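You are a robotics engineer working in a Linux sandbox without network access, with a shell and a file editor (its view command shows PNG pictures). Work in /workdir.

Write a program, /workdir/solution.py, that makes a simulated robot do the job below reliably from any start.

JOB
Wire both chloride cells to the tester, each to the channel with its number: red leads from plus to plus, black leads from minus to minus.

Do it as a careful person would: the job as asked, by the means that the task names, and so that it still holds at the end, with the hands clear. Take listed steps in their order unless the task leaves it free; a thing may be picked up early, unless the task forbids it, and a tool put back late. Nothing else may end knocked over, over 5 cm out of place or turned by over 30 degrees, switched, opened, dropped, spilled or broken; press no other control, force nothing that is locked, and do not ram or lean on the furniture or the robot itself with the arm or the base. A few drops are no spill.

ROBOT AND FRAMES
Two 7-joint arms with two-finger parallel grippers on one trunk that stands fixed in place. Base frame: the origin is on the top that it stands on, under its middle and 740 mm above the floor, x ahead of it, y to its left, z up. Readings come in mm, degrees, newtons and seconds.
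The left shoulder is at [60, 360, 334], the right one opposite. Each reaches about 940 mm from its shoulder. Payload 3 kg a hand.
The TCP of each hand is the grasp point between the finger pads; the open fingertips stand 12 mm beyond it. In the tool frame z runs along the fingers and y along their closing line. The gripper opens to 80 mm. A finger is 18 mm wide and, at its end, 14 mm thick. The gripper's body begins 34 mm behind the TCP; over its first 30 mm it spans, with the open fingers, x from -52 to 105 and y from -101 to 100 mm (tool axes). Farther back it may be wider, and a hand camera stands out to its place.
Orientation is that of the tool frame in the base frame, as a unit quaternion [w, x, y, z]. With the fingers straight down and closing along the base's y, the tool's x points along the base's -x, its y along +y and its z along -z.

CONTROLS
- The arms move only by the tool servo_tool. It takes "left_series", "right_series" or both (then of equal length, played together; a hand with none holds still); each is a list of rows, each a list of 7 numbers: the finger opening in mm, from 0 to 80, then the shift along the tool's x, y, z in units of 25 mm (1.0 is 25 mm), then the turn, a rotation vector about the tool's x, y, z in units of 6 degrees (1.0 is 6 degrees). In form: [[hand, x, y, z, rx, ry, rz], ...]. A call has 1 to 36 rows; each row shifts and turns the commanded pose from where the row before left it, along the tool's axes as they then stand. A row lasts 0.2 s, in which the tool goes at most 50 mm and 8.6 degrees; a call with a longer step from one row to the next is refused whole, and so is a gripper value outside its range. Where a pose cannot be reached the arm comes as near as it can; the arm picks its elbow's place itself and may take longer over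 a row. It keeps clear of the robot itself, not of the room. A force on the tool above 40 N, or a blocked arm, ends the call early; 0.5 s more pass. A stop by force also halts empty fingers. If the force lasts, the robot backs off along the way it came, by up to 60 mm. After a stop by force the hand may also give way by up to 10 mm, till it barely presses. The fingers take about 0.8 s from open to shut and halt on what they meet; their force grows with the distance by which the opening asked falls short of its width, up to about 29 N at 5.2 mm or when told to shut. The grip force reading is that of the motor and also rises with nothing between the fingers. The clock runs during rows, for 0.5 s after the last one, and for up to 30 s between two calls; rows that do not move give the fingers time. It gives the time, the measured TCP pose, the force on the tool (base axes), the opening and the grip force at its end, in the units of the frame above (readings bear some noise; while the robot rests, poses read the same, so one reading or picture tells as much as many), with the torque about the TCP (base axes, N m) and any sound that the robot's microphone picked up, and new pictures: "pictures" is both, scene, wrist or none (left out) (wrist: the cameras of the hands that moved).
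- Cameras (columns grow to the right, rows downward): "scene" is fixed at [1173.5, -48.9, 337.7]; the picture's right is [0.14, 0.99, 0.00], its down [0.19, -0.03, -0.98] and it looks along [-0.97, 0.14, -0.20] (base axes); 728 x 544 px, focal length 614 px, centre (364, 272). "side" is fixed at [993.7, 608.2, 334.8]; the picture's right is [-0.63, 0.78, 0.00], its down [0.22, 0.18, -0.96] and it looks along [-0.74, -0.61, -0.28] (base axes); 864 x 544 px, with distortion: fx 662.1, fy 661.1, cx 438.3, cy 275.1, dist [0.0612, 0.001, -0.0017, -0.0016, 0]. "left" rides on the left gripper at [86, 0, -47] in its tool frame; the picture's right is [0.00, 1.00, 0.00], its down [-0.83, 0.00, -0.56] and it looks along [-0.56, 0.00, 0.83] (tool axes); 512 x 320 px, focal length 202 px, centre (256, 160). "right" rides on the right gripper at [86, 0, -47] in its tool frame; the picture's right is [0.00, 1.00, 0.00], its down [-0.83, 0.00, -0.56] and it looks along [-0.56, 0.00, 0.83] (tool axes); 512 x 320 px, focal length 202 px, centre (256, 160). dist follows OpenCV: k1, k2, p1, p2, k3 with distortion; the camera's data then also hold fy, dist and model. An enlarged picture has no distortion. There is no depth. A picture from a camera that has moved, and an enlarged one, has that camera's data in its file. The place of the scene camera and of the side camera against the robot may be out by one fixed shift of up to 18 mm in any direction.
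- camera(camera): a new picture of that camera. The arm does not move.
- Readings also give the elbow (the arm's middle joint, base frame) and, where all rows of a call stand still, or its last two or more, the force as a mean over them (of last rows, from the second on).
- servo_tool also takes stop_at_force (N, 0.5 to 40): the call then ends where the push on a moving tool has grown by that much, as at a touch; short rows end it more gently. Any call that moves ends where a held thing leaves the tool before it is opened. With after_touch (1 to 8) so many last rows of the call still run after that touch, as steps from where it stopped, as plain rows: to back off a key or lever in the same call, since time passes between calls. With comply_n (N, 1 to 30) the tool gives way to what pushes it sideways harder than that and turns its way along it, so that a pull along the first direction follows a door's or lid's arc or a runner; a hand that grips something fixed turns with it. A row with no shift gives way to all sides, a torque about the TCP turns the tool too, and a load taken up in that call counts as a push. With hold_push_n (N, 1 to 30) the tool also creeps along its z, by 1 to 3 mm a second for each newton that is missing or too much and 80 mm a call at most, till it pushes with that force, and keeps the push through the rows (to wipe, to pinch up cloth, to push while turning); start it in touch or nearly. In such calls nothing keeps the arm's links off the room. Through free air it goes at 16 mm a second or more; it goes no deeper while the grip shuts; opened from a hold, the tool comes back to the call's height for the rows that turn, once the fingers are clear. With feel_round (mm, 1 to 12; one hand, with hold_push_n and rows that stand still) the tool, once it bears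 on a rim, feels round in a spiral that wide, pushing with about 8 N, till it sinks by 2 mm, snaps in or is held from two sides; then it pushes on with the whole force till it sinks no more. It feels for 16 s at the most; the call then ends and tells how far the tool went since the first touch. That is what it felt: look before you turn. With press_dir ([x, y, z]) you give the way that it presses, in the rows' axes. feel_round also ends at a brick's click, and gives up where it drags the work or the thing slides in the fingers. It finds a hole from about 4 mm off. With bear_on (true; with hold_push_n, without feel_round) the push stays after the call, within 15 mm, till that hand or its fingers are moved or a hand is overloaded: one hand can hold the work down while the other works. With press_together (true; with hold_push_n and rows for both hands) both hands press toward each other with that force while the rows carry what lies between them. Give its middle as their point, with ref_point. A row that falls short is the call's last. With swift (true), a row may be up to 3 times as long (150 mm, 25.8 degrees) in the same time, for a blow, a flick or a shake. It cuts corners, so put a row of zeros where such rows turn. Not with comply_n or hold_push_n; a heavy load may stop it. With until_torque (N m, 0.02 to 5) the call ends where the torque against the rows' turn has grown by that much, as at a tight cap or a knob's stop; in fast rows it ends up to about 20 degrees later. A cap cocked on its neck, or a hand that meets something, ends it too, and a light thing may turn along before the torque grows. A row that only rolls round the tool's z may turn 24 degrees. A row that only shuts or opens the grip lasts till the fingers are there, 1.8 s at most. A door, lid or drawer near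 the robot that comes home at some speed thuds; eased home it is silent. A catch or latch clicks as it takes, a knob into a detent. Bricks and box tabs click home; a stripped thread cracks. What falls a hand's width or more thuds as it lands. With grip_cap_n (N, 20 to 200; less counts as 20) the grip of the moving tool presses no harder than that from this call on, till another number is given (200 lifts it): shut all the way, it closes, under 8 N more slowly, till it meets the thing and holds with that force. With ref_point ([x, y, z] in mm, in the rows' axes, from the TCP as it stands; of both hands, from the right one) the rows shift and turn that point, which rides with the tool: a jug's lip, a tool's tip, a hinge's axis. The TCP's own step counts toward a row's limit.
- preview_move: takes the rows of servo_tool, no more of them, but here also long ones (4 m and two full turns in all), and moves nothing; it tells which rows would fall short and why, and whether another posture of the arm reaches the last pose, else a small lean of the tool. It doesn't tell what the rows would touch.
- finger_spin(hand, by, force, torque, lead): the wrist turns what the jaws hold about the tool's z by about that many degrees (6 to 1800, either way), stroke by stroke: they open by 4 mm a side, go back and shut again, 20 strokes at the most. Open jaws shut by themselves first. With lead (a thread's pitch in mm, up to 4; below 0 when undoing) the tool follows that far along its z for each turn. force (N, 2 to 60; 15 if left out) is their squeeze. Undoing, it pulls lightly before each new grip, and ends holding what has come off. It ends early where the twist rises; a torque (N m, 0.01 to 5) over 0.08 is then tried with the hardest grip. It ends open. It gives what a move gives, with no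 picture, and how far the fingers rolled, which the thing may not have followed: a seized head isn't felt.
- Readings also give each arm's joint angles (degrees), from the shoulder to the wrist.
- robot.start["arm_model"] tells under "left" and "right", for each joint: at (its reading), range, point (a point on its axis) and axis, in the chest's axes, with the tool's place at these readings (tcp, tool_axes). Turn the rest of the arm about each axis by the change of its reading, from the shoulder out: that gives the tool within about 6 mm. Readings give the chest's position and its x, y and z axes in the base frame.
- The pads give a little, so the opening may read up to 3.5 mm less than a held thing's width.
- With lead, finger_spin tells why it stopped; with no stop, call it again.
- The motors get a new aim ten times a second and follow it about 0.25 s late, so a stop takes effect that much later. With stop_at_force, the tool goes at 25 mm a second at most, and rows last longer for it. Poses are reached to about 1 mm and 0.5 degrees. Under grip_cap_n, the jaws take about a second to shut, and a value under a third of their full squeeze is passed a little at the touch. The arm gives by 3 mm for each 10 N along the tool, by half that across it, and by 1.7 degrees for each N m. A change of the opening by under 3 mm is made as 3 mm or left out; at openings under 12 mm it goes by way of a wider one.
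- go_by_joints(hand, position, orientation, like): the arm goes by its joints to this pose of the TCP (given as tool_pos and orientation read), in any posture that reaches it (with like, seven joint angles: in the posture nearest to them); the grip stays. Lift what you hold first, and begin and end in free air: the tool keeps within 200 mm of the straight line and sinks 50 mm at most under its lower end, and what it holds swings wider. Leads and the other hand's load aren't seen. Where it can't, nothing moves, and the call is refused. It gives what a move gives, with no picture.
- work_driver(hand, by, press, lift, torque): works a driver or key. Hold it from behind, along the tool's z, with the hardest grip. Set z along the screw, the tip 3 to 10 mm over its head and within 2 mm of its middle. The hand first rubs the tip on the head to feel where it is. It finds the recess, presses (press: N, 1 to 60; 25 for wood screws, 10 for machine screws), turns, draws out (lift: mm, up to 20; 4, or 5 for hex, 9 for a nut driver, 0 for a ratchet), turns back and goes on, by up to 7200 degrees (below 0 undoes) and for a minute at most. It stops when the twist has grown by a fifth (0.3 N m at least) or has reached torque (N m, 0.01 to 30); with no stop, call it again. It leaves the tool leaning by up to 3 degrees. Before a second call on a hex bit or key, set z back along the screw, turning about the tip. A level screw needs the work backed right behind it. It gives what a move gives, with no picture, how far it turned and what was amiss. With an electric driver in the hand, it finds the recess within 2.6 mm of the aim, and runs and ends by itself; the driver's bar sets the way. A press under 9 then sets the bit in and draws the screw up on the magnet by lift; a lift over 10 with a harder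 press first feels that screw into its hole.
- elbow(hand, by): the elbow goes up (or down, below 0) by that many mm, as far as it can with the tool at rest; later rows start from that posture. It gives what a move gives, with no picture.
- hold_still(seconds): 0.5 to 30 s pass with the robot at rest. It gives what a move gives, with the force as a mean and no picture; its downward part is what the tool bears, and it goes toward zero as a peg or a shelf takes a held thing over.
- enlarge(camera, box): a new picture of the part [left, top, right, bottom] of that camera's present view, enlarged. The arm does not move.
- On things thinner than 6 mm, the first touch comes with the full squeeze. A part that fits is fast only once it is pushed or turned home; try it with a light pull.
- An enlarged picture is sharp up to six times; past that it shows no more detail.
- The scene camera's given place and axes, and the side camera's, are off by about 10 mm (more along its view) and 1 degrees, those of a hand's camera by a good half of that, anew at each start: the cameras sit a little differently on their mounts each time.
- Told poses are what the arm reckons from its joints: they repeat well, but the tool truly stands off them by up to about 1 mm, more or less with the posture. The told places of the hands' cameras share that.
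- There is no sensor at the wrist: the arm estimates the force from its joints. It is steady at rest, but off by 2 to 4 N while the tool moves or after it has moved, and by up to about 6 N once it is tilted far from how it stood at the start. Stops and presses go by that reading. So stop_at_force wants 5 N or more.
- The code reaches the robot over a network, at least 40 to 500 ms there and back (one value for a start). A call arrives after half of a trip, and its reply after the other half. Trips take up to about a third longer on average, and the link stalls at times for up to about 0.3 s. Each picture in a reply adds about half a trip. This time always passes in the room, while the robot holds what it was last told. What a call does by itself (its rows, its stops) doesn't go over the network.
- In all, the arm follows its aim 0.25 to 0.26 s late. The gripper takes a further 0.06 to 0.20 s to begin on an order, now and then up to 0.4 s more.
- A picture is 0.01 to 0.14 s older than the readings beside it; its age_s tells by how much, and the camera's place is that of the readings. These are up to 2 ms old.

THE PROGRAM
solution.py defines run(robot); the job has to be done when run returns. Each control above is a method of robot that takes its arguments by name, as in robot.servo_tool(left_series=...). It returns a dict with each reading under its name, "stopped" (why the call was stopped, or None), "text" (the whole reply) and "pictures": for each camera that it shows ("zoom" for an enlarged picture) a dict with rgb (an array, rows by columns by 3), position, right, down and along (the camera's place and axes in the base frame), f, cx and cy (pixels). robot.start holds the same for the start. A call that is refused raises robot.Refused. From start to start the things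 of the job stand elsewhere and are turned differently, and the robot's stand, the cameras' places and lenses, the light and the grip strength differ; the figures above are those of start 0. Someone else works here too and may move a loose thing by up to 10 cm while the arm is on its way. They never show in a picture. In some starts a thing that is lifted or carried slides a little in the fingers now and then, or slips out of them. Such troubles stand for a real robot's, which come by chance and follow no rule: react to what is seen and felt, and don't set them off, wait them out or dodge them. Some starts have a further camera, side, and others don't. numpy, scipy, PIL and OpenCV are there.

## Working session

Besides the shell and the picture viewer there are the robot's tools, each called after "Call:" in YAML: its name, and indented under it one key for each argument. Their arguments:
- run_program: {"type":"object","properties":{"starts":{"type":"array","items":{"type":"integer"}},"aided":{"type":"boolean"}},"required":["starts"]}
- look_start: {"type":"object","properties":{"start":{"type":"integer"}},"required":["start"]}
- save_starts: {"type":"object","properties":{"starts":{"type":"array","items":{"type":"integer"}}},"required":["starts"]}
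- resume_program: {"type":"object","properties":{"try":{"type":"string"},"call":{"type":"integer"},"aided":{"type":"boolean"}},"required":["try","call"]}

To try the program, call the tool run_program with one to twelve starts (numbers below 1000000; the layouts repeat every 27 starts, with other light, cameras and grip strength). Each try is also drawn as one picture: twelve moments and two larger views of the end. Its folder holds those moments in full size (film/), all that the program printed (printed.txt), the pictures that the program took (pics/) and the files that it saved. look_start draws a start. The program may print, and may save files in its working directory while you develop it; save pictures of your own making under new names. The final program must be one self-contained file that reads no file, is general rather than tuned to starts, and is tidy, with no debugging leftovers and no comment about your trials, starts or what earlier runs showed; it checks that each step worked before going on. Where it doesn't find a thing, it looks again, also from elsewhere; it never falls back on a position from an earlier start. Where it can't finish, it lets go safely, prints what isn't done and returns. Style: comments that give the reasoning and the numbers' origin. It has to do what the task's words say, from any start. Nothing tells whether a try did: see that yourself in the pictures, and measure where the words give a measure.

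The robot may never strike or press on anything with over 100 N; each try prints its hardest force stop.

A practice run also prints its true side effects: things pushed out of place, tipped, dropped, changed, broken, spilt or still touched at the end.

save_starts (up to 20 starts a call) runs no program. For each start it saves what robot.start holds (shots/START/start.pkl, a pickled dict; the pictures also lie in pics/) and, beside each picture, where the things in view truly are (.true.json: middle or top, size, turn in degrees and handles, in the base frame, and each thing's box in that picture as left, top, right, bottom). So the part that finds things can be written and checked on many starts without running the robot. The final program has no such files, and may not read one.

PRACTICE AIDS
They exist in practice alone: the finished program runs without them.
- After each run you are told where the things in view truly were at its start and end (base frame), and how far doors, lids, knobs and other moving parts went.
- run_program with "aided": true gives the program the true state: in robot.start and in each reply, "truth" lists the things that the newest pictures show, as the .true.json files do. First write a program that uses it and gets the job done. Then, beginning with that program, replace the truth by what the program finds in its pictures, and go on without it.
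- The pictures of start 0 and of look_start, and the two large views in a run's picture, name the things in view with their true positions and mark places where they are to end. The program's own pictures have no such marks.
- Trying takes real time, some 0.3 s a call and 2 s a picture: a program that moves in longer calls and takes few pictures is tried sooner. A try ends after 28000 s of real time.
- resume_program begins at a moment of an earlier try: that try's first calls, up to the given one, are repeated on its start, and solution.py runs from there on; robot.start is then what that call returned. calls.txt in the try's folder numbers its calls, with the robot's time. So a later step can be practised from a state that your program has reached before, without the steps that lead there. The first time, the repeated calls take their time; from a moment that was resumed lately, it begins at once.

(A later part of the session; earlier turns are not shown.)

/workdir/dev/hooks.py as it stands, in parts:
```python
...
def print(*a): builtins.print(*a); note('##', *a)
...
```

Call:
run_program:
  starts: [22]
  aided: true

```text
start 22: the program ran to its end; ended at 3 s after 20 calls; force stops 0; side effects: none; picture: runs/031_start22/film.png
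truly, at the start (base frame, mm): black lead middle [458.0, -318.0, 3.0]; black plug middle [335.0, -330.0, 7.0], turned 65.0 degrees; black plug middle [388.0, -218.0, 7.0], turned 65.0 degrees; red lead middle [526.0, -10.0, 3.0]; red plug middle [443.0, -100.0, 7.0], turned 107.0 degrees; red plug middle [407.0, 19.0, 7.0], turned 107.0 degrees; black lead middle [541.0, 177.0, 3.0]; black plug middle [445.0, 97.0, 7.0], turned 98.0 degrees; black plug middle [428.0, 223.0, 7.0], turned 98.0 degrees; red lead middle [589.0, 162.0, 1.0]; red plug middle [471.0, 168.0, 6.0], turned 58.0 degrees; red plug middle [527.0, 268.0, 7.0], turned 58.0 degrees; chloride cell middle [249.0, 325.0, 72.0], turned 79.0 degrees
truly, at the end (base frame, mm): black lead middle [458.0, -318.0, 3.0]; black plug middle [335.0, -330.0, 7.0], turned 65.0 degrees; black plug middle [388.0, -218.0, 7.0], turned 65.0 degrees; red lead middle [526.0, -10.0, 3.0]; red plug middle [443.0, -100.0, 7.0], turned 107.0 degrees; red plug middle [407.0, 19.0, 7.0], turned 107.0 degrees; black lead middle [541.0, 177.0, 3.0]; black plug middle [445.0, 97.0, 7.0], turned 98.0 degrees; black plug middle [428.0, 223.0, 7.0], turned 98.0 degrees; red lead middle [589.0, 162.0, 1.0]; red plug middle [471.0, 168.0, 6.0], turned 58.0 degrees; red plug middle [527.0, 268.0, 7.0], turned 58.0 degrees; chloride cell middle [249.0, 325.0, 72.0], turned 79.0 degrees
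30 200.0 -61 right hand would fall short: row 16, 17, 18, 19, 20, 21, 22, 23, 24, 25 (row 16: joint 4 at its end (1 is at the shoulder); short by 8.0 mm and 0.0 degrees; no clear posture reaches the last pose from here)
-330 -30 200.0 -60 right hand would fall short: row 16, 17, 18, 19, 20, 21, 22, 23, 24, 25 (row 16: joint 4 at its end (1 is at the shoulder); short by 7.0 mm and 0.0 degrees; no clear posture reaches the last pose from here)
-330 -10 190.0 -56 right hand would fall short: row 17, 18, 19, 20, 21, 22, 23, 24, 25 (row 17: joint 4 at its end (1 is at the shoulder); short by 11.0 mm and 0.0 degrees; no clear posture reaches the last pose from here)
-330 10 190.0 -50 right hand would fall short: row 17, 18, 19, 20, 21, 22, 23, 24, 25 (row 17: the arm would meet the robot's body; short by 10.0 mm and 0.0 degrees; no clear posture reaches the last pose from here)
-330 30 190.0 -53 right hand would fall short: row 17, 18, 19, 20, 21, 22, 23, 24, 25 (row 17: the arm would meet the robot's body; short by 13.0 mm and 0.0 degrees; no clear posture reaches the last pose from here)
-270 -30 190.0 -72 right hand would fall short: row 17, 18, 19, 20, 21, 22, 23, 24, 25 (row 17: joint 4 at its end (1 is at the shoulder); short by 10.0 mm and 0.0 degrees; no clear posture reaches the last pose from here)
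-270 -10 180.0 -58 right hand would fall short: row 18, 19, 20, 21, 22, 23, 24, 25 (row 18: joint 4 at its end (1 is at the shoulder); short by 4.0 mm and 0.0 degrees; no clear posture reaches the last pose from here)
-270 10 170.0 -51 right hand would fall short: row 19, 20, 21, 22, 23, 24, 25 (row 19: joint 4 at its end (1 is at the shoulder); short by 5.0 mm and 0.0 degrees; no clear posture reaches the last pose from here)
-270 30 170.0 -43 right hand would fall short: row 19, 20, 21, 22, 23, 24, 25 (row 19: the arm would meet the robot's body; short by 6.0 mm and 0.0 degrees; no clear posture reaches the last pose from here)
-200 -30 170.0 -75 right hand would fall short: row 19, 20, 21, 22, 23, 24, 25 (row 19: the arm would meet the robot's body; short by 8.0 mm and 0.0 degrees; no clear posture reaches the last pose from here)
-200 -10 140.0 -68 right hand would fall short: row 22, 23, 24, 25 (row 22: the arm would meet the robot's body; short by 6.0 mm and 0.0 degrees; no clear posture reaches the last pose from here; it does with the tool turned by [-23.0, 4.0, 19.0] de
-200 10 110.0 -62 every row is in reach
-200 30 110.0 -39 every row is in reach
```

```bash
cd /workdir; sed -e 's/right hand would fall short: row [0-9, ]*//' runs/031_start22/printed.txt | cut -c1-130 | head -9; grep -h "relocate" runs/02[468]_*/log.txt | grep -o "H\[[^]]*\]" | tr -d 'H[]' | awk '{print int($1/10)*10}' | sort -n | uniq -c | tr '\n' ';'; python - <<'EOF'
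import json,glob
for k in range(20):
    seen=[]
    for f in glob.glob(f'/workdir/shots/{k}/pics/*.true.json'):
        for t in json.load(open(f))['things']:
            if 'cell' in t['name'] and (t['centre'],t.get('yaw')) not in seen: seen.append((t['centre'],t.get('yaw')))
    print(k,sorted(seen,key=lambda s:s[0][1]))
EOF
```

```text
-480 -30 110.0 -68 (row 25: the arm would meet the robot's body; short by 5.0 mm and 0.0 degrees; no clear posture reaches the las
-480 -10 130.0 -70 (row 23: the arm would meet the robot's body; short by 7.0 mm and 0.0 degrees; no clear posture reaches the las
-480 10 160.0 -68 (row 20: joint 4 at its end (1 is at the shoulder); short by 10.0 mm and 0.0 degrees; no clear posture reaches t
-480 30 180.0 -77 (row 18: joint 4 at its end (1 is at the shoulder); short by 12.0 mm and 0.0 degrees; no clear posture reaches t
-400 -30 190.0 -50 (row 17: joint 4 at its end (1 is at the shoulder); short by 6.0 mm and 0.0 degrees; no clear posture reaches t
-400 -10 190.0 -48 (row 17: the arm would meet the robot's body; short by 5.0 mm and 0.0 degrees; no clear posture reaches the las
-400 10 190.0 -55 (row 17: joint 4 at its end (1 is at the shoulder); short by 6.0 mm and 0.0 degrees; no clear posture reaches th
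-400 30 200.0 -61 (row 16: joint 4 at its end (1 is at the shoulder); short by 8.0 mm and 0.0 degrees; no clear posture reaches th
-330 -30 200.0 -60 (row 16: joint 4 at its end (1 is at the shoulder); short by 7.0 mm and 0.0 degrees; no clear posture reaches t
      2 210;      6 220;     19 230;      4 240;      9 250;      2 260;     11 270;     21 280;     19 290;     59 300;     31 310;     83 320;      7 330;0 [([235.0, -205.0, 72.0], 92.0), ([242.0, 318.0, 72.0], 88.0)]
1 [([255.0, 415.0, 72.0], 80.0)]
2 [([241.0, -321.0, 72.0], 91.0)]
3 [([253.0, 407.0, 72.0], 106.0)]
4 [([258.0, -397.0, 72.0], 105.0), ([207.0, 120.0, 72.0], 84.0)]
5 [([263.0, 320.0, 72.0], 94.0)]
6 [([237.0, 314.0, 72.0], 78.0)]
7 [([256.0, 264.0, 72.0], 78.0)]
8 [([270.0, 406.0, 72.0], 89.0)]
9 [([223.0, -216.0, 72.0], 103.0), ([263.0, 302.0, 72.0], 87.0)]
10 [([268.0, -300.0, 72.0], 84.0)]
11 [([254.0, -420.0, 72.0], 98.0), ([189.0, 116.0, 72.0], 93.0)]
12 [([264.0, 326.0, 72.0], 92.0)]
13 [([254.0, -305.0, 72.0], 89.0), ([215.0, 236.0, 72.0], 61.0)]
14 [([249.0, 335.0, 72.0], 84.0)]
15 [([180.0, -105.0, 72.0], 117.0), ([267.0, 427.0, 72.0], 83.0)]
16 [([236.0, 414.0, 72.0], 94.0)]
17 [([257.0, -409.0, 72.0], 97.0)]
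18 [([259.0, -321.0, 72.0], 103.0), ([232.0, 202.0, 72.0], 99.0)]
19 [([254.0, -403.0, 72.0], 93.0)]
```

```bash
cd /workdir && wc -l src/*.py && cat dev/hooks.py && cat build.sh && cat src/a_head.py src/d_motion.py
```

```text
  136 src/a_head.py
  243 src/b_vision.py
  311 src/c_leads.py
  197 src/d_motion.py
  293 src/e_station.py
  640 src/f_job.py
 1820 total


# ---- development hooks
import pickle, sys, time as _time, builtins
np.set_printoptions(suppress=True, precision=1, linewidth=250)
_n = [0]; _t = [0.0]; _calls = [0]
_log = open('log.txt', 'w', buffering=1)
def note(*a): builtins.print(f'{_t[0]:6.1f} c{_calls[0]} v{_n[0]}', *a, file=_log)
def print(*a): builtins.print(*a); note('##', *a)
_call = Arm.call
def _call2(self, control, **k):
    try: r = _call(self, control, **k)
    except Trouble as e: note('   REFUSED', e); raise
    _calls[0] += 1
    if 'time_s' in r and f'{self.name}_tool_pos' in r:
        _t[0] = r['time_s']; old = self.reading; self.reading = r; p = self.pose
        f = sys._getframe(1); names = []
        while f and len(names) < 4: names.append(f.f_code.co_name); f = f.f_back
        note('    ', self.name[0], '<'.join(n for n in names if n not in ('play', 'wrapped')), len(k.get(self.name + '_series', [])), p.position, f'y{p.yaw:.1f} l{p.lean:.1f} w{self.width} F', self.read('contact_force'), r.get('stopped') or '', r.get('heard') or '')
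        self.reading = old
    return r
Arm.call = _call2
_look = Arm.look
def _look2(self, at=None, zoom=1.0):
    v = _look(self, at, zoom); _n[0] += 1
    tag = sys._getframe(1).f_code.co_name
    pickle.dump(dict(rgb=v.rgb.astype(np.uint8), f=v.f, cx=v.centre[0], cy=v.centre[1], position=v.told[0], right=v.told[1][:, 0], down=v.told[1][:, 1], along=v.told[1][:, 2],
                     mount=self.mount.copy(), tool=self.pose.position, axes=self.axes, width=self.width, time=self.reading['time_s'], at=at,
                     housings=[(h.build is TESTER, h.pose.copy()) for h in _job[0].housings] if _job else None), open(f'v{_n[0]:03d}_{tag}.pkl', 'wb'))
    return v
Arm.look = _look2
_job = []
def _show(x):
    if isinstance(x, Plug): return f'Plug({x.colour[0]} {x.front[:2]} {x.yaw:.0f} s{x.score:.2f})'
    if isinstance(x, Pose): return f'Pose({x.position} y{x.yaw:.0f} l{x.lean:.0f})'
    if isinstance(x, Grip): return f'Grip({_show(x.pose)} b{x.back:.0f} y{x.yaw:.0f} p{x.pull:.0f})'
    if isinstance(x, Crossing): return f'X({x.upper.colour} on top at {x.place}{" LINKED" * x.linked})'
    if isinstance(x, Port): return x.name
    if isinstance(x, Wire): return 'Wire(' + x.ports[0].name + ')'
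    if isinstance(x, Housing): return f'H{x.pose}'
    if isinstance(x, (list, tuple)): return '[' + ', '.join(map(_show, x)) + ']'
    if isinstance(x, BenchMap): return ''
    if isinstance(x, (float, np.floating)): return f'{x:.1f}'
    if isinstance(x, View): return 'view'
    if isinstance(x, Arm): return x.name
    if callable(x): return ''
    return str(x)
def _wrap(cls, name):
    fn = getattr(cls, name) if cls else globals()[name]
    def wrapped(*a, **k):
        if cls and not _job: _job.append(a[0])
        shown = _show(a[1:] if cls else a)
        try: r = fn(*a, **k)
        except Trouble as e: note(name, shown, '!!', e); raise
        note(name, shown, '->', _show(r)); return r
    wrapped.__name__ = name
    if cls: setattr(cls, name, wrapped)
    else: globals()[name] = wrapped
for _name in 'survey find_cell drag relocate find_lead plug_grip tug_grip pinch free_place tug hover_look follow_housing line_up find_hole push_home inspect lay_back confirm push_again draw_out in_the_way put_back work lift_off part reel_in choose tangle'.split():
    if hasattr(Job, _name): _wrap(Job, _name)
for _name in 'fit_held calibrate'.split(): _wrap(None, _name)
_le = Job.loose_ends
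def _le2(self, bench, wire):
    r = _le(self, bench, wire)
    im = np.full((*bench.SIZE, 3), 255.); im -= bench.ink['black'][..., None] * 255; im -= bench.ink['red'][..., None] * [255, 255, 0]
    im = (im.clip(0, 255) * (.8 + .2 * bench.seen[..., None])).astype(np.uint8)
    P = lambda x: tuple(int(v) for v in (x[:2] - bench.ORIGIN)[::-1])
    for p in r: cv2.arrowedLine(im, P(p.at(30)), P(p.at(-18)), (255, 120, 0), 2)
    c = np.flatnonzero(bench.seen.any(0))
    cv2.imwrite(f'm{_n[0]:03d}.png', im[60:560, c[0]:c[-1]])
    note('loose_ends', _show([bench, wire, r]))
    return r
Job.loose_ends = _le2
#!/bin/bash
cd /workdir
if [ "$1" = final ]; then cat src/*.py > solution.py; else cat src/*.py dev/hooks.py $1 > solution.py; fi
python -c "import solution" && wc -l solution.py; rm -rf __pycache__
"""Wire two chloride cells to the channels of the tester with four banana leads.

The sockets face away from the robot and lie only 45 mm above the bench, so a plug is
picked with the hand leaning back by 40 degrees and is pushed in with the same lean: the
hand's body then stays in front of the housing and its camera passes over the top.
Everything is found with the hand cameras, whose mounts are first calibrated on the
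tester, which is bolted down.

Units are mm, degrees and newtons, in the base frame.  The yaw of a housing is the
direction in which its sockets face, and the yaw of a plug points from its pin to its
cord, so that a seated plug has the yaw of its housing.
"""
import itertools
from dataclasses import dataclass

import cv2
import numpy as np
from scipy.ndimage import map_coordinates
from scipy.spatial.transform import Rotation

UP = np.array([0.0, 0.0, 1.0])
COLOURS = ("black", "red")

# The parts' dimensions, measured by triangulation from calibrated hand camera pictures.
SOCKET_Z = 45.0
DISC_RADIUS = 12.3           # the coloured disc round a socket
PIN = 18.0                   # a plug: pin, cylindrical body, conical boot, then the cord
BODY = 30.0
BOOT = 10.0
BODY_RADIUS = 6.5
BOOT_RADII = (4.45, 3.05)
CORD = 335.0                 # from boot to boot
BENCH = (285.0, 600.0)       # its edges, before and beside the middle of the tester's face


@dataclass(frozen=True)
class Build:
    """The shape of a housing; sideways measures count from the middle of its face."""
    half_width: float
    depth: float
    height: float
    sockets: tuple           # minus (black) and plus (red) alternate
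    label_at: float          # two blue labels, this far to either side
    label_half: float
    label_z: tuple
    digit_at: float          # the number's place, from the middle of its label
    digit_height: float


TESTER = Build(135.0, 110.0, 125.0, (-99.0, -37.0, 37.0, 99.0), 68.0, 50.0, (81.8, 101.7), 39.6, 11.7)
CELL = Build(70.0, 130.0, 130.0, (-47.5, 47.5), 47.5, 22.5, (98.8, 116.8), 15.4, 8.2)


class Trouble(Exception):
    """A step did not work; the caller looks again and tries anew."""


def turn(axis, degrees):
    return Rotation.from_euler(axis, degrees, degrees=True).as_matrix()


def heading(yaw):
    return np.array([np.cos(np.radians(yaw)), np.sin(np.radians(yaw)), 0.0])


def yaw_of(vector):
    return float(np.degrees(np.arctan2(vector[1], vector[0])))


def wrap(degrees):
    return (degrees + 180.0) % 360.0 - 180.0


def length(vectors):
    return np.linalg.norm(vectors, axis=-1)


def unit(vectors):
    return vectors / np.maximum(length(vectors), 1e-9)[..., None]


def grid(*axes):
    """All combinations of the given coordinates, one point to a row."""
    return np.stack(np.meshgrid(*axes, indexing="ij"), -1).reshape(-1, len(axes)).astype(float)


def corners(low, high):
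    return grid(*zip(low, high))


class Housing:
    """The tester or a cell.  Its pose is (x, y, yaw) of the foot of its face's middle."""

    def __init__(self, build, pose):
        self.build = build
        self.pose = np.array(pose, float)

    @property
    def yaw(self):
        return float(self.pose[2])

    @property
    def middle(self):
        return self.place([-self.build.depth / 2, 0.0, 0.0])

    def place(self, local):
        """From (out of the face, sideways, up) to the base frame."""
        c, s = heading(self.yaw)[:2]
        return np.asarray(local, float) @ [[c, s, 0], [-s, c, 0], [0, 0, 1]] + [*self.pose[:2], 0]

    def local(self, points):
        c, s = heading(self.yaw)[:2]
        return (np.asarray(points, float) - [*self.pose[:2], 0]) @ [[c, -s, 0], [s, c, 0], [0, 0, 1]]

    def socket(self, index):
        return self.place([0.0, self.build.sockets[index], SOCKET_Z])

    def blocks(self):
        """The solid as boxes (low corner, high corner) in its own frame."""
        b = self.build
        shell = ([-b.depth, -b.half_width, 0], [0, b.half_width, b.height])
        if b is TESTER:
            return [shell, ([-95, -160, 0], [-15, 160, 26])]                # with its brackets
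        return [shell, ([-122, -78, 8], [-8, 78, 122]), ([-74, -57, 0], [-56, 57, 145])]  # nuts, caps


@dataclass
class Plug:
    colour: str
    front: np.ndarray        # the middle of the body's front face, where the pin begins
    yaw: float
    score: float = 1.0

    def at(self, back):
        """The point on the axis so far behind the front face."""
        return self.front + back * heading(self.yaw)


# -------------------------------------------------------------------------------- motion

# A lying plug can be taken with up to 45 degrees of lean before the hand's body meets the
# bench, and the camera clears the housings at a socket from 30 degrees on.
LEAN = 40.0
TRAVEL_Z = 74.0              # the TCP's height at which fingers and plug pass over seated plugs
CAMERA = np.array([86.0, 0.0, -47.0])        # in the tool frame; close enough to aim with
CAMERA_TILT = 34.0           # the line of sight from the tool's z, toward the fingers


@dataclass
class Pose:
    """A hand pose.  At yaw 0 the fingers close along y, and a lean points them at the robot."""
    position: np.ndarray
    yaw: float
    lean: float = LEAN

    @classmethod
    def with_camera_at(cls, position, yaw, lean):
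        pose = cls(np.array(position, float), yaw, lean)
        return pose.moved(-pose.axes @ CAMERA)

    @classmethod
    def pinching(cls, point, yaw, lean=LEAN):
        """With the fingertips' lowest edge on the bench at this point."""
        pose = cls(np.array([*point[:2], 0.0]), yaw, lean)
        return pose.moved(-pose.axes @ [-9.0 if lean > 0 else 0.0, 0.0, 12.0])

    @property
    def axes(self):
        return turn("z", self.yaw) @ turn("y", self.lean) @ np.diag([-1.0, 1.0, -1.0])

    def place(self, local):
        return self.position + np.asarray(local) @ self.axes.T

    def moved(self, shift):
        return Pose(self.position + shift, self.yaw, self.lean)

    def backed(self, distance):
        """Drawn back along the fingers."""
        return self.moved(-distance * self.axes[:, 2])

    def raised_to(self, z):
        return self.moved(UP * max(z - self.position[2], 0.0))

    def steps_to(self, goal, step, angle=7.0):
        shift, yaw, lean = goal.position - self.position, goal.yaw - self.yaw, goal.lean - self.lean
        count = int(np.ceil(max(length(shift) / step, np.hypot(yaw, lean) / angle, 1)))
        return [Pose(self.position + k * shift, self.yaw + k * yaw, self.lean + k * lean)
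                for k in np.arange(1, count + 1) / count]


def surface(low, high):
    """Points on the faces of a box, at most 12 mm apart."""
    points = grid(*(np.linspace(a, b, int(np.ceil(abs(b - a) / 12)) + 1) for a, b in zip(low, high)))
    return points[np.any(np.isclose(points, low) | np.isclose(points, high), 1)]


# Boxes round the hand in the tool frame, within the given span: the body's narrow and wide
# part, the box on its back, the camera with its bracket, and the wrist.
HAND = np.vstack([surface(*box) for box in (
    ([-21, -102, -60], [21, 102, -34]), ([-31, -102, -105], [31, 102, -60]), ([-54, -18, -84], [-31, 18, -46]),
    ([68, -24, -85], [105, 24, -52]), ([31, -24, -110], [85, 24, -80]), ([-55, -55, -210], [55, 55, -105]))])
FINGER = np.vstack([surface([-9, 0, -10], [9, 14, 12]), surface([-10, 0, -34], [10, 27, -10])])


def hand_points(opening):
    finger = FINGER + [0, opening / 2, 0]
    return np.vstack([HAND, finger, finger * [1, -1, 1]])


def clearance(points, obstacles):
    """The least distance from these points to any (housing, boxes in its frame)."""
    least = np.inf
    for housing, boxes in obstacles:
        local = housing.local(points)
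        for low, high in boxes:
            least = min(least, length(np.maximum(np.maximum(low - local, local - high), 0)).min())
    return least


class Arm:
    """One arm with its camera; side is 1 for the left and -1 for the right."""

    def __init__(self, robot, name, side):
        self.robot, self.name, self.side = robot, name, side
        self.reading = robot.start
        self.mount = np.zeros(6)
        self.opening = 80.0
        self.parking = Pose(np.array([430.0, side * 560.0, 290.0]), 0.0)

    def read(self, quantity):
        return np.array(self.reading[f"{self.name}_{quantity}"], float)

    @property
    def axes(self):
        return Rotation.from_quat(np.roll(self.read("orientation"), -1)).as_matrix()

    @property
    def pose(self):
        x, y, z = self.axes.T
        return Pose(self.read("tool_pos"), wrap(yaw_of(y) - 90), float(np.degrees(np.arctan2(x[2], -z[2]))))

    @property
    def width(self):
        return float(self.read("gripper_width"))

    def spare_reach(self, pose):
        """How far inside the arm's range a pose lies.

        From the arm model: the last joint's axis is 207 mm behind the TCP and 88 mm beside
        the wrist's centre, which can be 260 to 700 mm from the shoulder.
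        """
        arm = pose.place(np.array([0, 0, -207.0])) - [60, self.side * 360, 334]
        along = arm @ pose.axes[:, 2]
        distance = np.hypot(along, np.sqrt(arm @ arm - along ** 2) - 88)
        return min(700 - distance, distance - 260)

    def call(self, control, **arguments):
        try:
            return control(**arguments)
        except self.robot.Refused as refusal:
            raise Trouble(f"a call was refused: {refusal}") from refusal

    def play(self, rows, force=None, **options):
        """Rows of shift and turn, ended by a rise in force; tells why they were stopped, if they were."""
        if force:
            options["stop_at_force"] = force
        series = [[self.opening, *map(float, row)] for row in rows]
        self.reading = self.call(self.robot.servo_tool, **{f"{self.name}_series": series}, **options)
        return self.reading["stopped"]

    def rows_through(self, goals, step):
        """Rows from the measured pose, so that what the last move fell short is made good."""
        pose, axes, rows = self.pose, self.axes, []
        for goal in goals:
            for following in pose.steps_to(goal, step):
                rows.append([*(following.position - pose.position) @ axes / 25,
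                             *Rotation.from_matrix(axes.T @ following.axes).as_rotvec(degrees=True) / 6])
                pose, axes = following, following.axes
        return rows

    def move(self, *goals, step=40.0, force=None):
        """Through free air, step mm to a row."""
        rows = self.rows_through(goals, step)
        for first in range(0, len(rows), 36):
            stopped = self.play(rows[first:first + 36], force)
            if stopped:
                raise Trouble(f"the {self.name} hand was stopped: {stopped}")
        if length(self.pose.position - goals[-1].position) > 12:
            raise Trouble(f"the {self.name} hand fell short of its goal")

    def settle(self, goal):
        """Go to a pose close by and make good what friction in the joints holds back."""
        for _ in range(3):
            if self.play(self.rows_through([goal], 10.0) + [[0] * 6]):
                raise Trouble(f"the {self.name} hand met something")
            if length(self.pose.position - goal.position) < 0.6:
                break

    def nudge(self, shift, step, force=None):
        """Shift the commanded pose, which keeps up a push; true if a force ended the move."""
        count = int(np.clip(np.ceil(length(shift) / step), 1, 36))
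        return bool(self.play([[*shift @ self.axes / 25 / count, 0, 0, 0]] * count, force))

    def twist(self, axis, point, degrees):
        """Five times to and fro about an axis through a point in the tool frame."""
        turns = np.diff([0, 1, 0, -1] * 5 + [0]) * degrees / 6
        self.play([[0, 0, 0, *k * axis @ self.axes] for k in turns], ref_point=[float(v) for v in point])

    def heard(self, sound):
        return sound in str(self.reading.get("heard"))

    def grip(self, opening):
        self.opening = float(opening)
        self.play([[0] * 6] * 3)

    def look(self, at=None, zoom=1.0):
        """A picture, enlarged round a point if one is given."""
        if at is None:
            return View(self.call(self.robot.camera, camera=self.name)["pictures"][self.name], self.mount)
        picture = self.robot.start["pictures"][self.name]
        size = np.array(picture["rgb"].shape[1::-1])
        right, down, along = (self.axes @ turn("y", -CAMERA_TILT) @ turn("z", 90)).T
        ray = at - self.pose.position - self.axes @ (CAMERA + turn("y", -CAMERA_TILT) @ turn("z", 90) @ self.mount[:3])
        half = size / 2 / zoom
        middle = np.clip(size / 2 + picture["f"] * np.array([ray @ right, ray @ down]) / (ray @ along), half, size - half)
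        box = [int(v) for v in (*(middle - half), *(middle + half))]
        return View(self.call(self.robot.enlarge, camera=self.name, box=box)["pictures"]["zoom"], self.mount)

    def finger_shadows(self):
        """Solids that safely cover the fingers, to mask them in a picture."""
        inner = self.width / 2
        return [self.pose.place(corners([-12, side * (inner - 4), -34], [12, side * (inner + 30), 15]))
                for side in (-1, 1)]
```

```bash
cd /workdir && cat src/e_station.py
```

```text
# ----------------------------------------------------------------------------------- job

GRIP_BACK = 24.0             # the fingertips take a plug's body this far behind its front
GRIP_OPENING = 24.0          # 5 mm of play on either side of a plug
PIN_OPENING = 12.0           # 4 mm on either side of a pin
PLUG_WIDTHS = (10.4, 13.6)   # the opening on a plug: its 13 mm, less the give of the pads
TWIST = 4.0                  # of a plug in its socket; that swings the hand's body by 6 mm
FOOTPRINT = (-17, 15), (-27, 28)             # of the open fingers up to a plug's height: along, across
PIN_FOOTPRINT = (-10, 11), (-20, 21)         # the same at a pin
CRAMPED = 20.0               # square mm of ink under the fingers: 5 mm of a cord
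SNAG = 9.0                   # a carried lead may pull this hard; 10 N across a plug swing its cell round
PROUD = 1.8                  # a plug that has not snapped in stands 3.5 mm out; pictures err by 1 mm
# Offsets (sideways, up) at which to feel for a hole: a honeycomb whose cells the hole covers.
SEARCH = ((0, 0), (-1.7, -1), (1.7, 1), (1.7, -1), (-1.7, 1), (0, -2), (0, 2))


@dataclass(eq=False)
class Port:
    """A socket that is to get a plug."""
    name: str
    housing: Housing
    index: int
    seated: bool = False

    def plug(self, gap=0.0):
        """A plug in line with the socket, its body's front so far from the face."""
        front = self.housing.socket(self.index) + gap * heading(self.housing.yaw)
        return Plug(COLOURS[self.index % 2], front, self.housing.yaw)

    def spares(self, plug):
        """By how much a cord that hangs from here, 130 mm far, misses a lying plug and the fingers."""
        out, aside, _ = self.housing.local(plug.at(BODY / 2)) - self.housing.local(self.plug().front)
        return np.hypot(max(out - 130, 0), aside) - 32


@dataclass(eq=False)
class Wire:
    """A connection to make: its two ports, in the order of their y, and where its lead lay."""
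    colour: str
    ports: list
    spot: np.ndarray = None
    clearings: int = 0       # how often other plugs were taken out of its way

    @property
    def seated(self):
        return [port for port in self.ports if port.seated]

    @property
    def middle(self):
        return np.mean([port.plug(100).front for port in self.ports], 0)

    @property
    def done(self):
        return len(self.seated) == 2

    @property
    def cell(self):
        return next(port.housing for port in self.ports if port.housing.build is CELL)

    def port_for(self, bench, plug):
        """The end from which the cord's middle runs toward +y is the first, so that it gets no curl."""
        free = [port for port in self.ports if not port.seated]
        return free[0] if len(free) == 1 or bench.follow(plug)[1][0] > 0 else free[1]

    def beyond_loop(self, point):
        """How far a point lies outside the loop in which the cord lies once both plugs are in.

        The stiff cord forms two legs and a half circle, and loses 7 mm by sagging to the bench.
        """
        first, second = (port.plug().at(BODY + BOOT) for port in self.ports)
        axes = turn("z", self.cell.yaw / 2)
        radius = abs((second - first) @ axes[:, 1]) / 2
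        out, aside, _ = (point - (first + second) / 2) @ axes
        return np.hypot(max(out - (CORD - np.pi * radius) / 2 + 7, 0), aside) - radius

    def spares(self, plug):
        """By how much the loop misses a lying plug and the fingers that come to take it."""
        return min(self.beyond_loop(plug.at(-PIN)) - 20, self.beyond_loop(plug.at(GRIP_BACK)) - 38)


@dataclass
class Grip:
    """A way to take a lead in order to move its plug."""
    pose: Pose
    back: float              # along the lead from the plug's front; below 0 on the pin
    yaw: float = 0.0         # the hand's yaw for laying it down
    pull: float = 0.0        # by which the plug comes out from under the cords on it
    along: float = 0.0       # the lead's yaw there
    cover: float = 0.0       # how much of other leads lies under the fingers

    @property
    def opening(self):
        return PIN_OPENING if self.back < 0 else GRIP_OPENING


def holding(plug):
    """The hand's pose when it holds a plug that is placed like this."""
    return Pose.pinching(plug.at(GRIP_BACK), plug.yaw).moved(UP * (plug.front[2] - BODY_RADIUS))


def taking(plug):
    """Roughly the pose for taking a lying plug, to choose the arm by."""
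    return holding(Plug(plug.colour, plug.front, np.clip(plug.yaw, -60, 60)))


def carrying(plug, front):
    """The same for a plug whose front is known to lie here in the tool frame."""
    pose = Pose(plug.front, plug.yaw)
    return pose.moved(-pose.axes @ front)


def shifted(cell, change):
    """A cell with its middle shifted and turned by (x, y, degrees)."""
    yaw = cell.yaw + change[2]
    return Housing(CELL, [*(cell.middle + CELL.depth / 2 * heading(yaw))[:2] + change[:2], yaw])


def change_between(before, after):
    return np.array([*(after.middle - before.middle)[:2], after.yaw - before.yaw])


class Station:
    """What stands on the bench, and how the arms get about between it."""

    def __init__(self, robot):
        self.arms = [Arm(robot, "right", -1), Arm(robot, "left", 1)]
        self.arm = None      # the one at work; the other is parked
        self.tester = None
        self.cells = []
        self.wires = []

    @property
    def housings(self):
        return [h for h in (self.tester, *self.cells) if h is not None]

    @property
    def ports(self):
        return [port for wire in self.wires for port in wire.ports]

    def obstacles(self, without=None):
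        found = []
        for housing in self.housings:
            sides = [housing.build.sockets[p.index] for p in self.ports if p.housing is housing and p.seated]
            plugs = [([0, s - 8, SOCKET_Z - 7], [BODY + 5, s + 8, SOCKET_Z + 7]) for s in sides]
            if housing is not without:
                found.append((housing, np.array(housing.blocks() + plugs, float)))
        return found

    def on_bench(self, point, margin):
        out, aside, _ = self.tester.local(point)
        return out < BENCH[0] - margin and abs(aside) < BENCH[1] - margin

    def room(self, pose, opening=GRIP_OPENING, without=None):
        return clearance(pose.place(hand_points(opening)), self.obstacles(without))

    def use(self, arm):
        if self.arm is not arm:
            self.park()
            self.arm = arm

    def park(self):
        if self.arm is not None:
            self.travel(self.arm.parking)
            self.arm = None

    def arm_for(self, *poses):
        """The arm at work if it reaches all these poses with some to spare, else the better one."""
        spare = {arm: min(arm.spare_reach(pose) for pose in poses) for arm in self.arms}
        best = max(self.arms, key=lambda arm: min(spare[arm], 60) + 45 * (arm is self.arm and spare[arm] > 0))
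        return best if spare[best] > -10 else None

    def travel(self, goal, step=40.0, ceiling=260.0):
        """Go to a pose above the leads, straight if that is clear, else further out or higher up."""
        arm = self.arm
        start, goal_above = arm.pose.raised_to(TRAVEL_Z), goal.raised_to(TRAVEL_Z)
        opening = max(arm.opening, arm.width)
        needed = min(12.0, self.room(start, opening) - 1, self.room(goal_above, opening) - 1)
        for out, height in itertools.product((0, 30, 60, 100, 140), (TRAVEL_Z, ceiling)):
            middle = [p.moved(out * heading(0)).raised_to(height) for p in (start, goal_above)]
            for way in ([goal_above], [middle[0], goal_above], [middle[1], goal_above], [*middle, goal_above]):
                poses = [p for a, b in zip([start, *way], way) for p in a.steps_to(b, 15.0)]
                if all(self.room(p, opening) >= needed and arm.spare_reach(p) > -15 for p in poses):
                    return arm.move(start, *way, goal, step=step, force=SNAG if arm.opening == 0 else None)
        raise Trouble("there is no clear way for the hand")

    def search(self, stations):
        """Look at the row of housings from these places along the bench, one after the other."""
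        for y in stations:
            pose = Pose.with_camera_at([455, y, 275], 0, 58)
            if self.arm.spare_reach(pose) > 0:
                self.travel(pose)
                view = self.arm.look()
                yield view, [housing for _, housing in find_housings(view)]

    def calibrate_camera(self):
        """Four pictures of the tester, turned toward this arm as far as its reach demands."""
        arm, tester = self.arm, self.tester
        for shift in np.linspace(0, 1, 5) * arm.side:
            aim = tester.place([0, 60 * shift, 65])
            poses = [Pose.with_camera_at(aim + out * heading(yaw) + up * UP, yaw, lean)
                     for out, up, bearing, lean in ((155, 205, 30 * arm.side, 55), (150, 205, 0, 60),
                                                    (155, 205, -30 * arm.side, 55), (85, 215, 0, 36))
                     for yaw in [tester.yaw + bearing + 25 * shift]]
            if min(map(arm.spare_reach, poses)) > 10:
                break
        views = []
        for pose in poses:
            self.travel(pose)
            views.append(arm.look(tester.place([0, 0, 65]), 1.5))
        arm.mount, fitted = calibrate(views, tester)
        tester.pose = fitted.pose
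        return views

    def face_view(self, housing):
        """A close picture of a cell's face, to which its pose is fitted."""
        for swing in (0, 20, -20, 40, -40):
            yaw = housing.yaw + swing
            pose = Pose.with_camera_at(housing.place([0, 0, 240]) + 130 * heading(yaw), yaw, 58)
            if self.arm.spare_reach(pose) > 0 and self.room(pose, self.arm.opening) > 15:
                self.travel(pose)
                view = self.arm.look(housing.place([0, 0, 80]), 1.8)
                fitted = fit_housing(view, housing, 12)
                if fitted:
                    housing.pose = fitted.pose
                    return view
        return None

    def find_cell(self, side):
        """The cell on this side of the tester and a close picture of it."""
        middle = self.tester.pose[1]
        # With the hand's room between them, a cell's middle is about 260 mm from the tester's.
        for _, housings in self.search(middle + side * np.array([260, 340, 180, 440])):
            for cell in housings:
                if cell.build is CELL and side * (cell.pose[1] - middle) > TESTER.half_width:
                    view = self.face_view(cell)
                    if view:
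                        return cell, view
        raise Trouble("a cell was not found")

    def find_tester(self):
        for arm in self.arms:
            self.use(arm)
            for _, housings in self.search(arm.side * np.array([60, 220, -80, 380])):
                for housing in housings:
                    if housing.build is TESTER:
                        self.tester = housing
                        try:
                            return self.calibrate_camera()
                        except Trouble:
                            self.tester = None
        raise Trouble("the tester was not found")

    def survey(self):
        """Calibrate both cameras, find the housings and read which cell belongs to which channel."""
        self.arm, self.tester, self.cells = None, None, []
        for arm in sorted(self.arms, key=lambda a: -a.side * a.pose.position[1]):
            arm.move(arm.pose.raised_to(arm.parking.position[2]), arm.parking)
        views = self.find_tester()
        cell_twos, first = {}, self.arm
        for arm in sorted(self.arms, key=lambda a: a is not first):
            if arm is not first:
                self.use(arm)
                views += self.calibrate_camera()
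            cell, view = self.find_cell(arm.side)
            self.cells.append(cell)
            cell_twos[cell] = sum(looks_like_two(view, cell, side) for side in (-1, 1))
        channel_twos = {side: sum(looks_like_two(view, self.tester, side) for view in views) for side in (-1, 1)}
        cells, sides = (sorted(twos, key=twos.get) for twos in (cell_twos, channel_twos))
        for number, cell, side in zip((1, 2), cells, sides):
            for index, (colour, pole) in enumerate(zip(COLOURS, ("minus", "plus"))):
                ports = [Port(f"cell {number} {pole}", cell, index),
                         Port(f"channel {number} {pole}", self.tester, index + 1 + side)]
                self.wires.append(Wire(colour, sorted(ports, key=lambda port: port.plug().front[1])))

    def hidden(self):
        """What hides the bench in a picture: housings, seated plugs and the fingers."""
        return self.arm.finger_shadows() + [housing.place(corners(low - 2, high + 2))
                                            for housing, boxes in self.obstacles() for low, high in boxes]

    def map_bench(self, stations):
        """From straight above, with the fingers beyond the bench's edge as far as the reach allows."""
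        bench = BenchMap()
        for y in sorted(stations, key=lambda y: abs(y - self.arm.pose.position[1]) if self.arm else y):
            poses = [Pose.with_camera_at([x, y, 330], 0, lean) for x, lean in ((520, 36), (490, 30), (460, 24))]
            arm = self.arm_for(poses[-1])
            if arm:
                self.use(arm)
                arm.opening = 80.0
                self.travel(next((p for p in poses if arm.spare_reach(p) > 0), poses[-1]))
                bench.add(arm.look(np.array([430, y, 0.0]), 1.3), self.hidden())
        return bench
```

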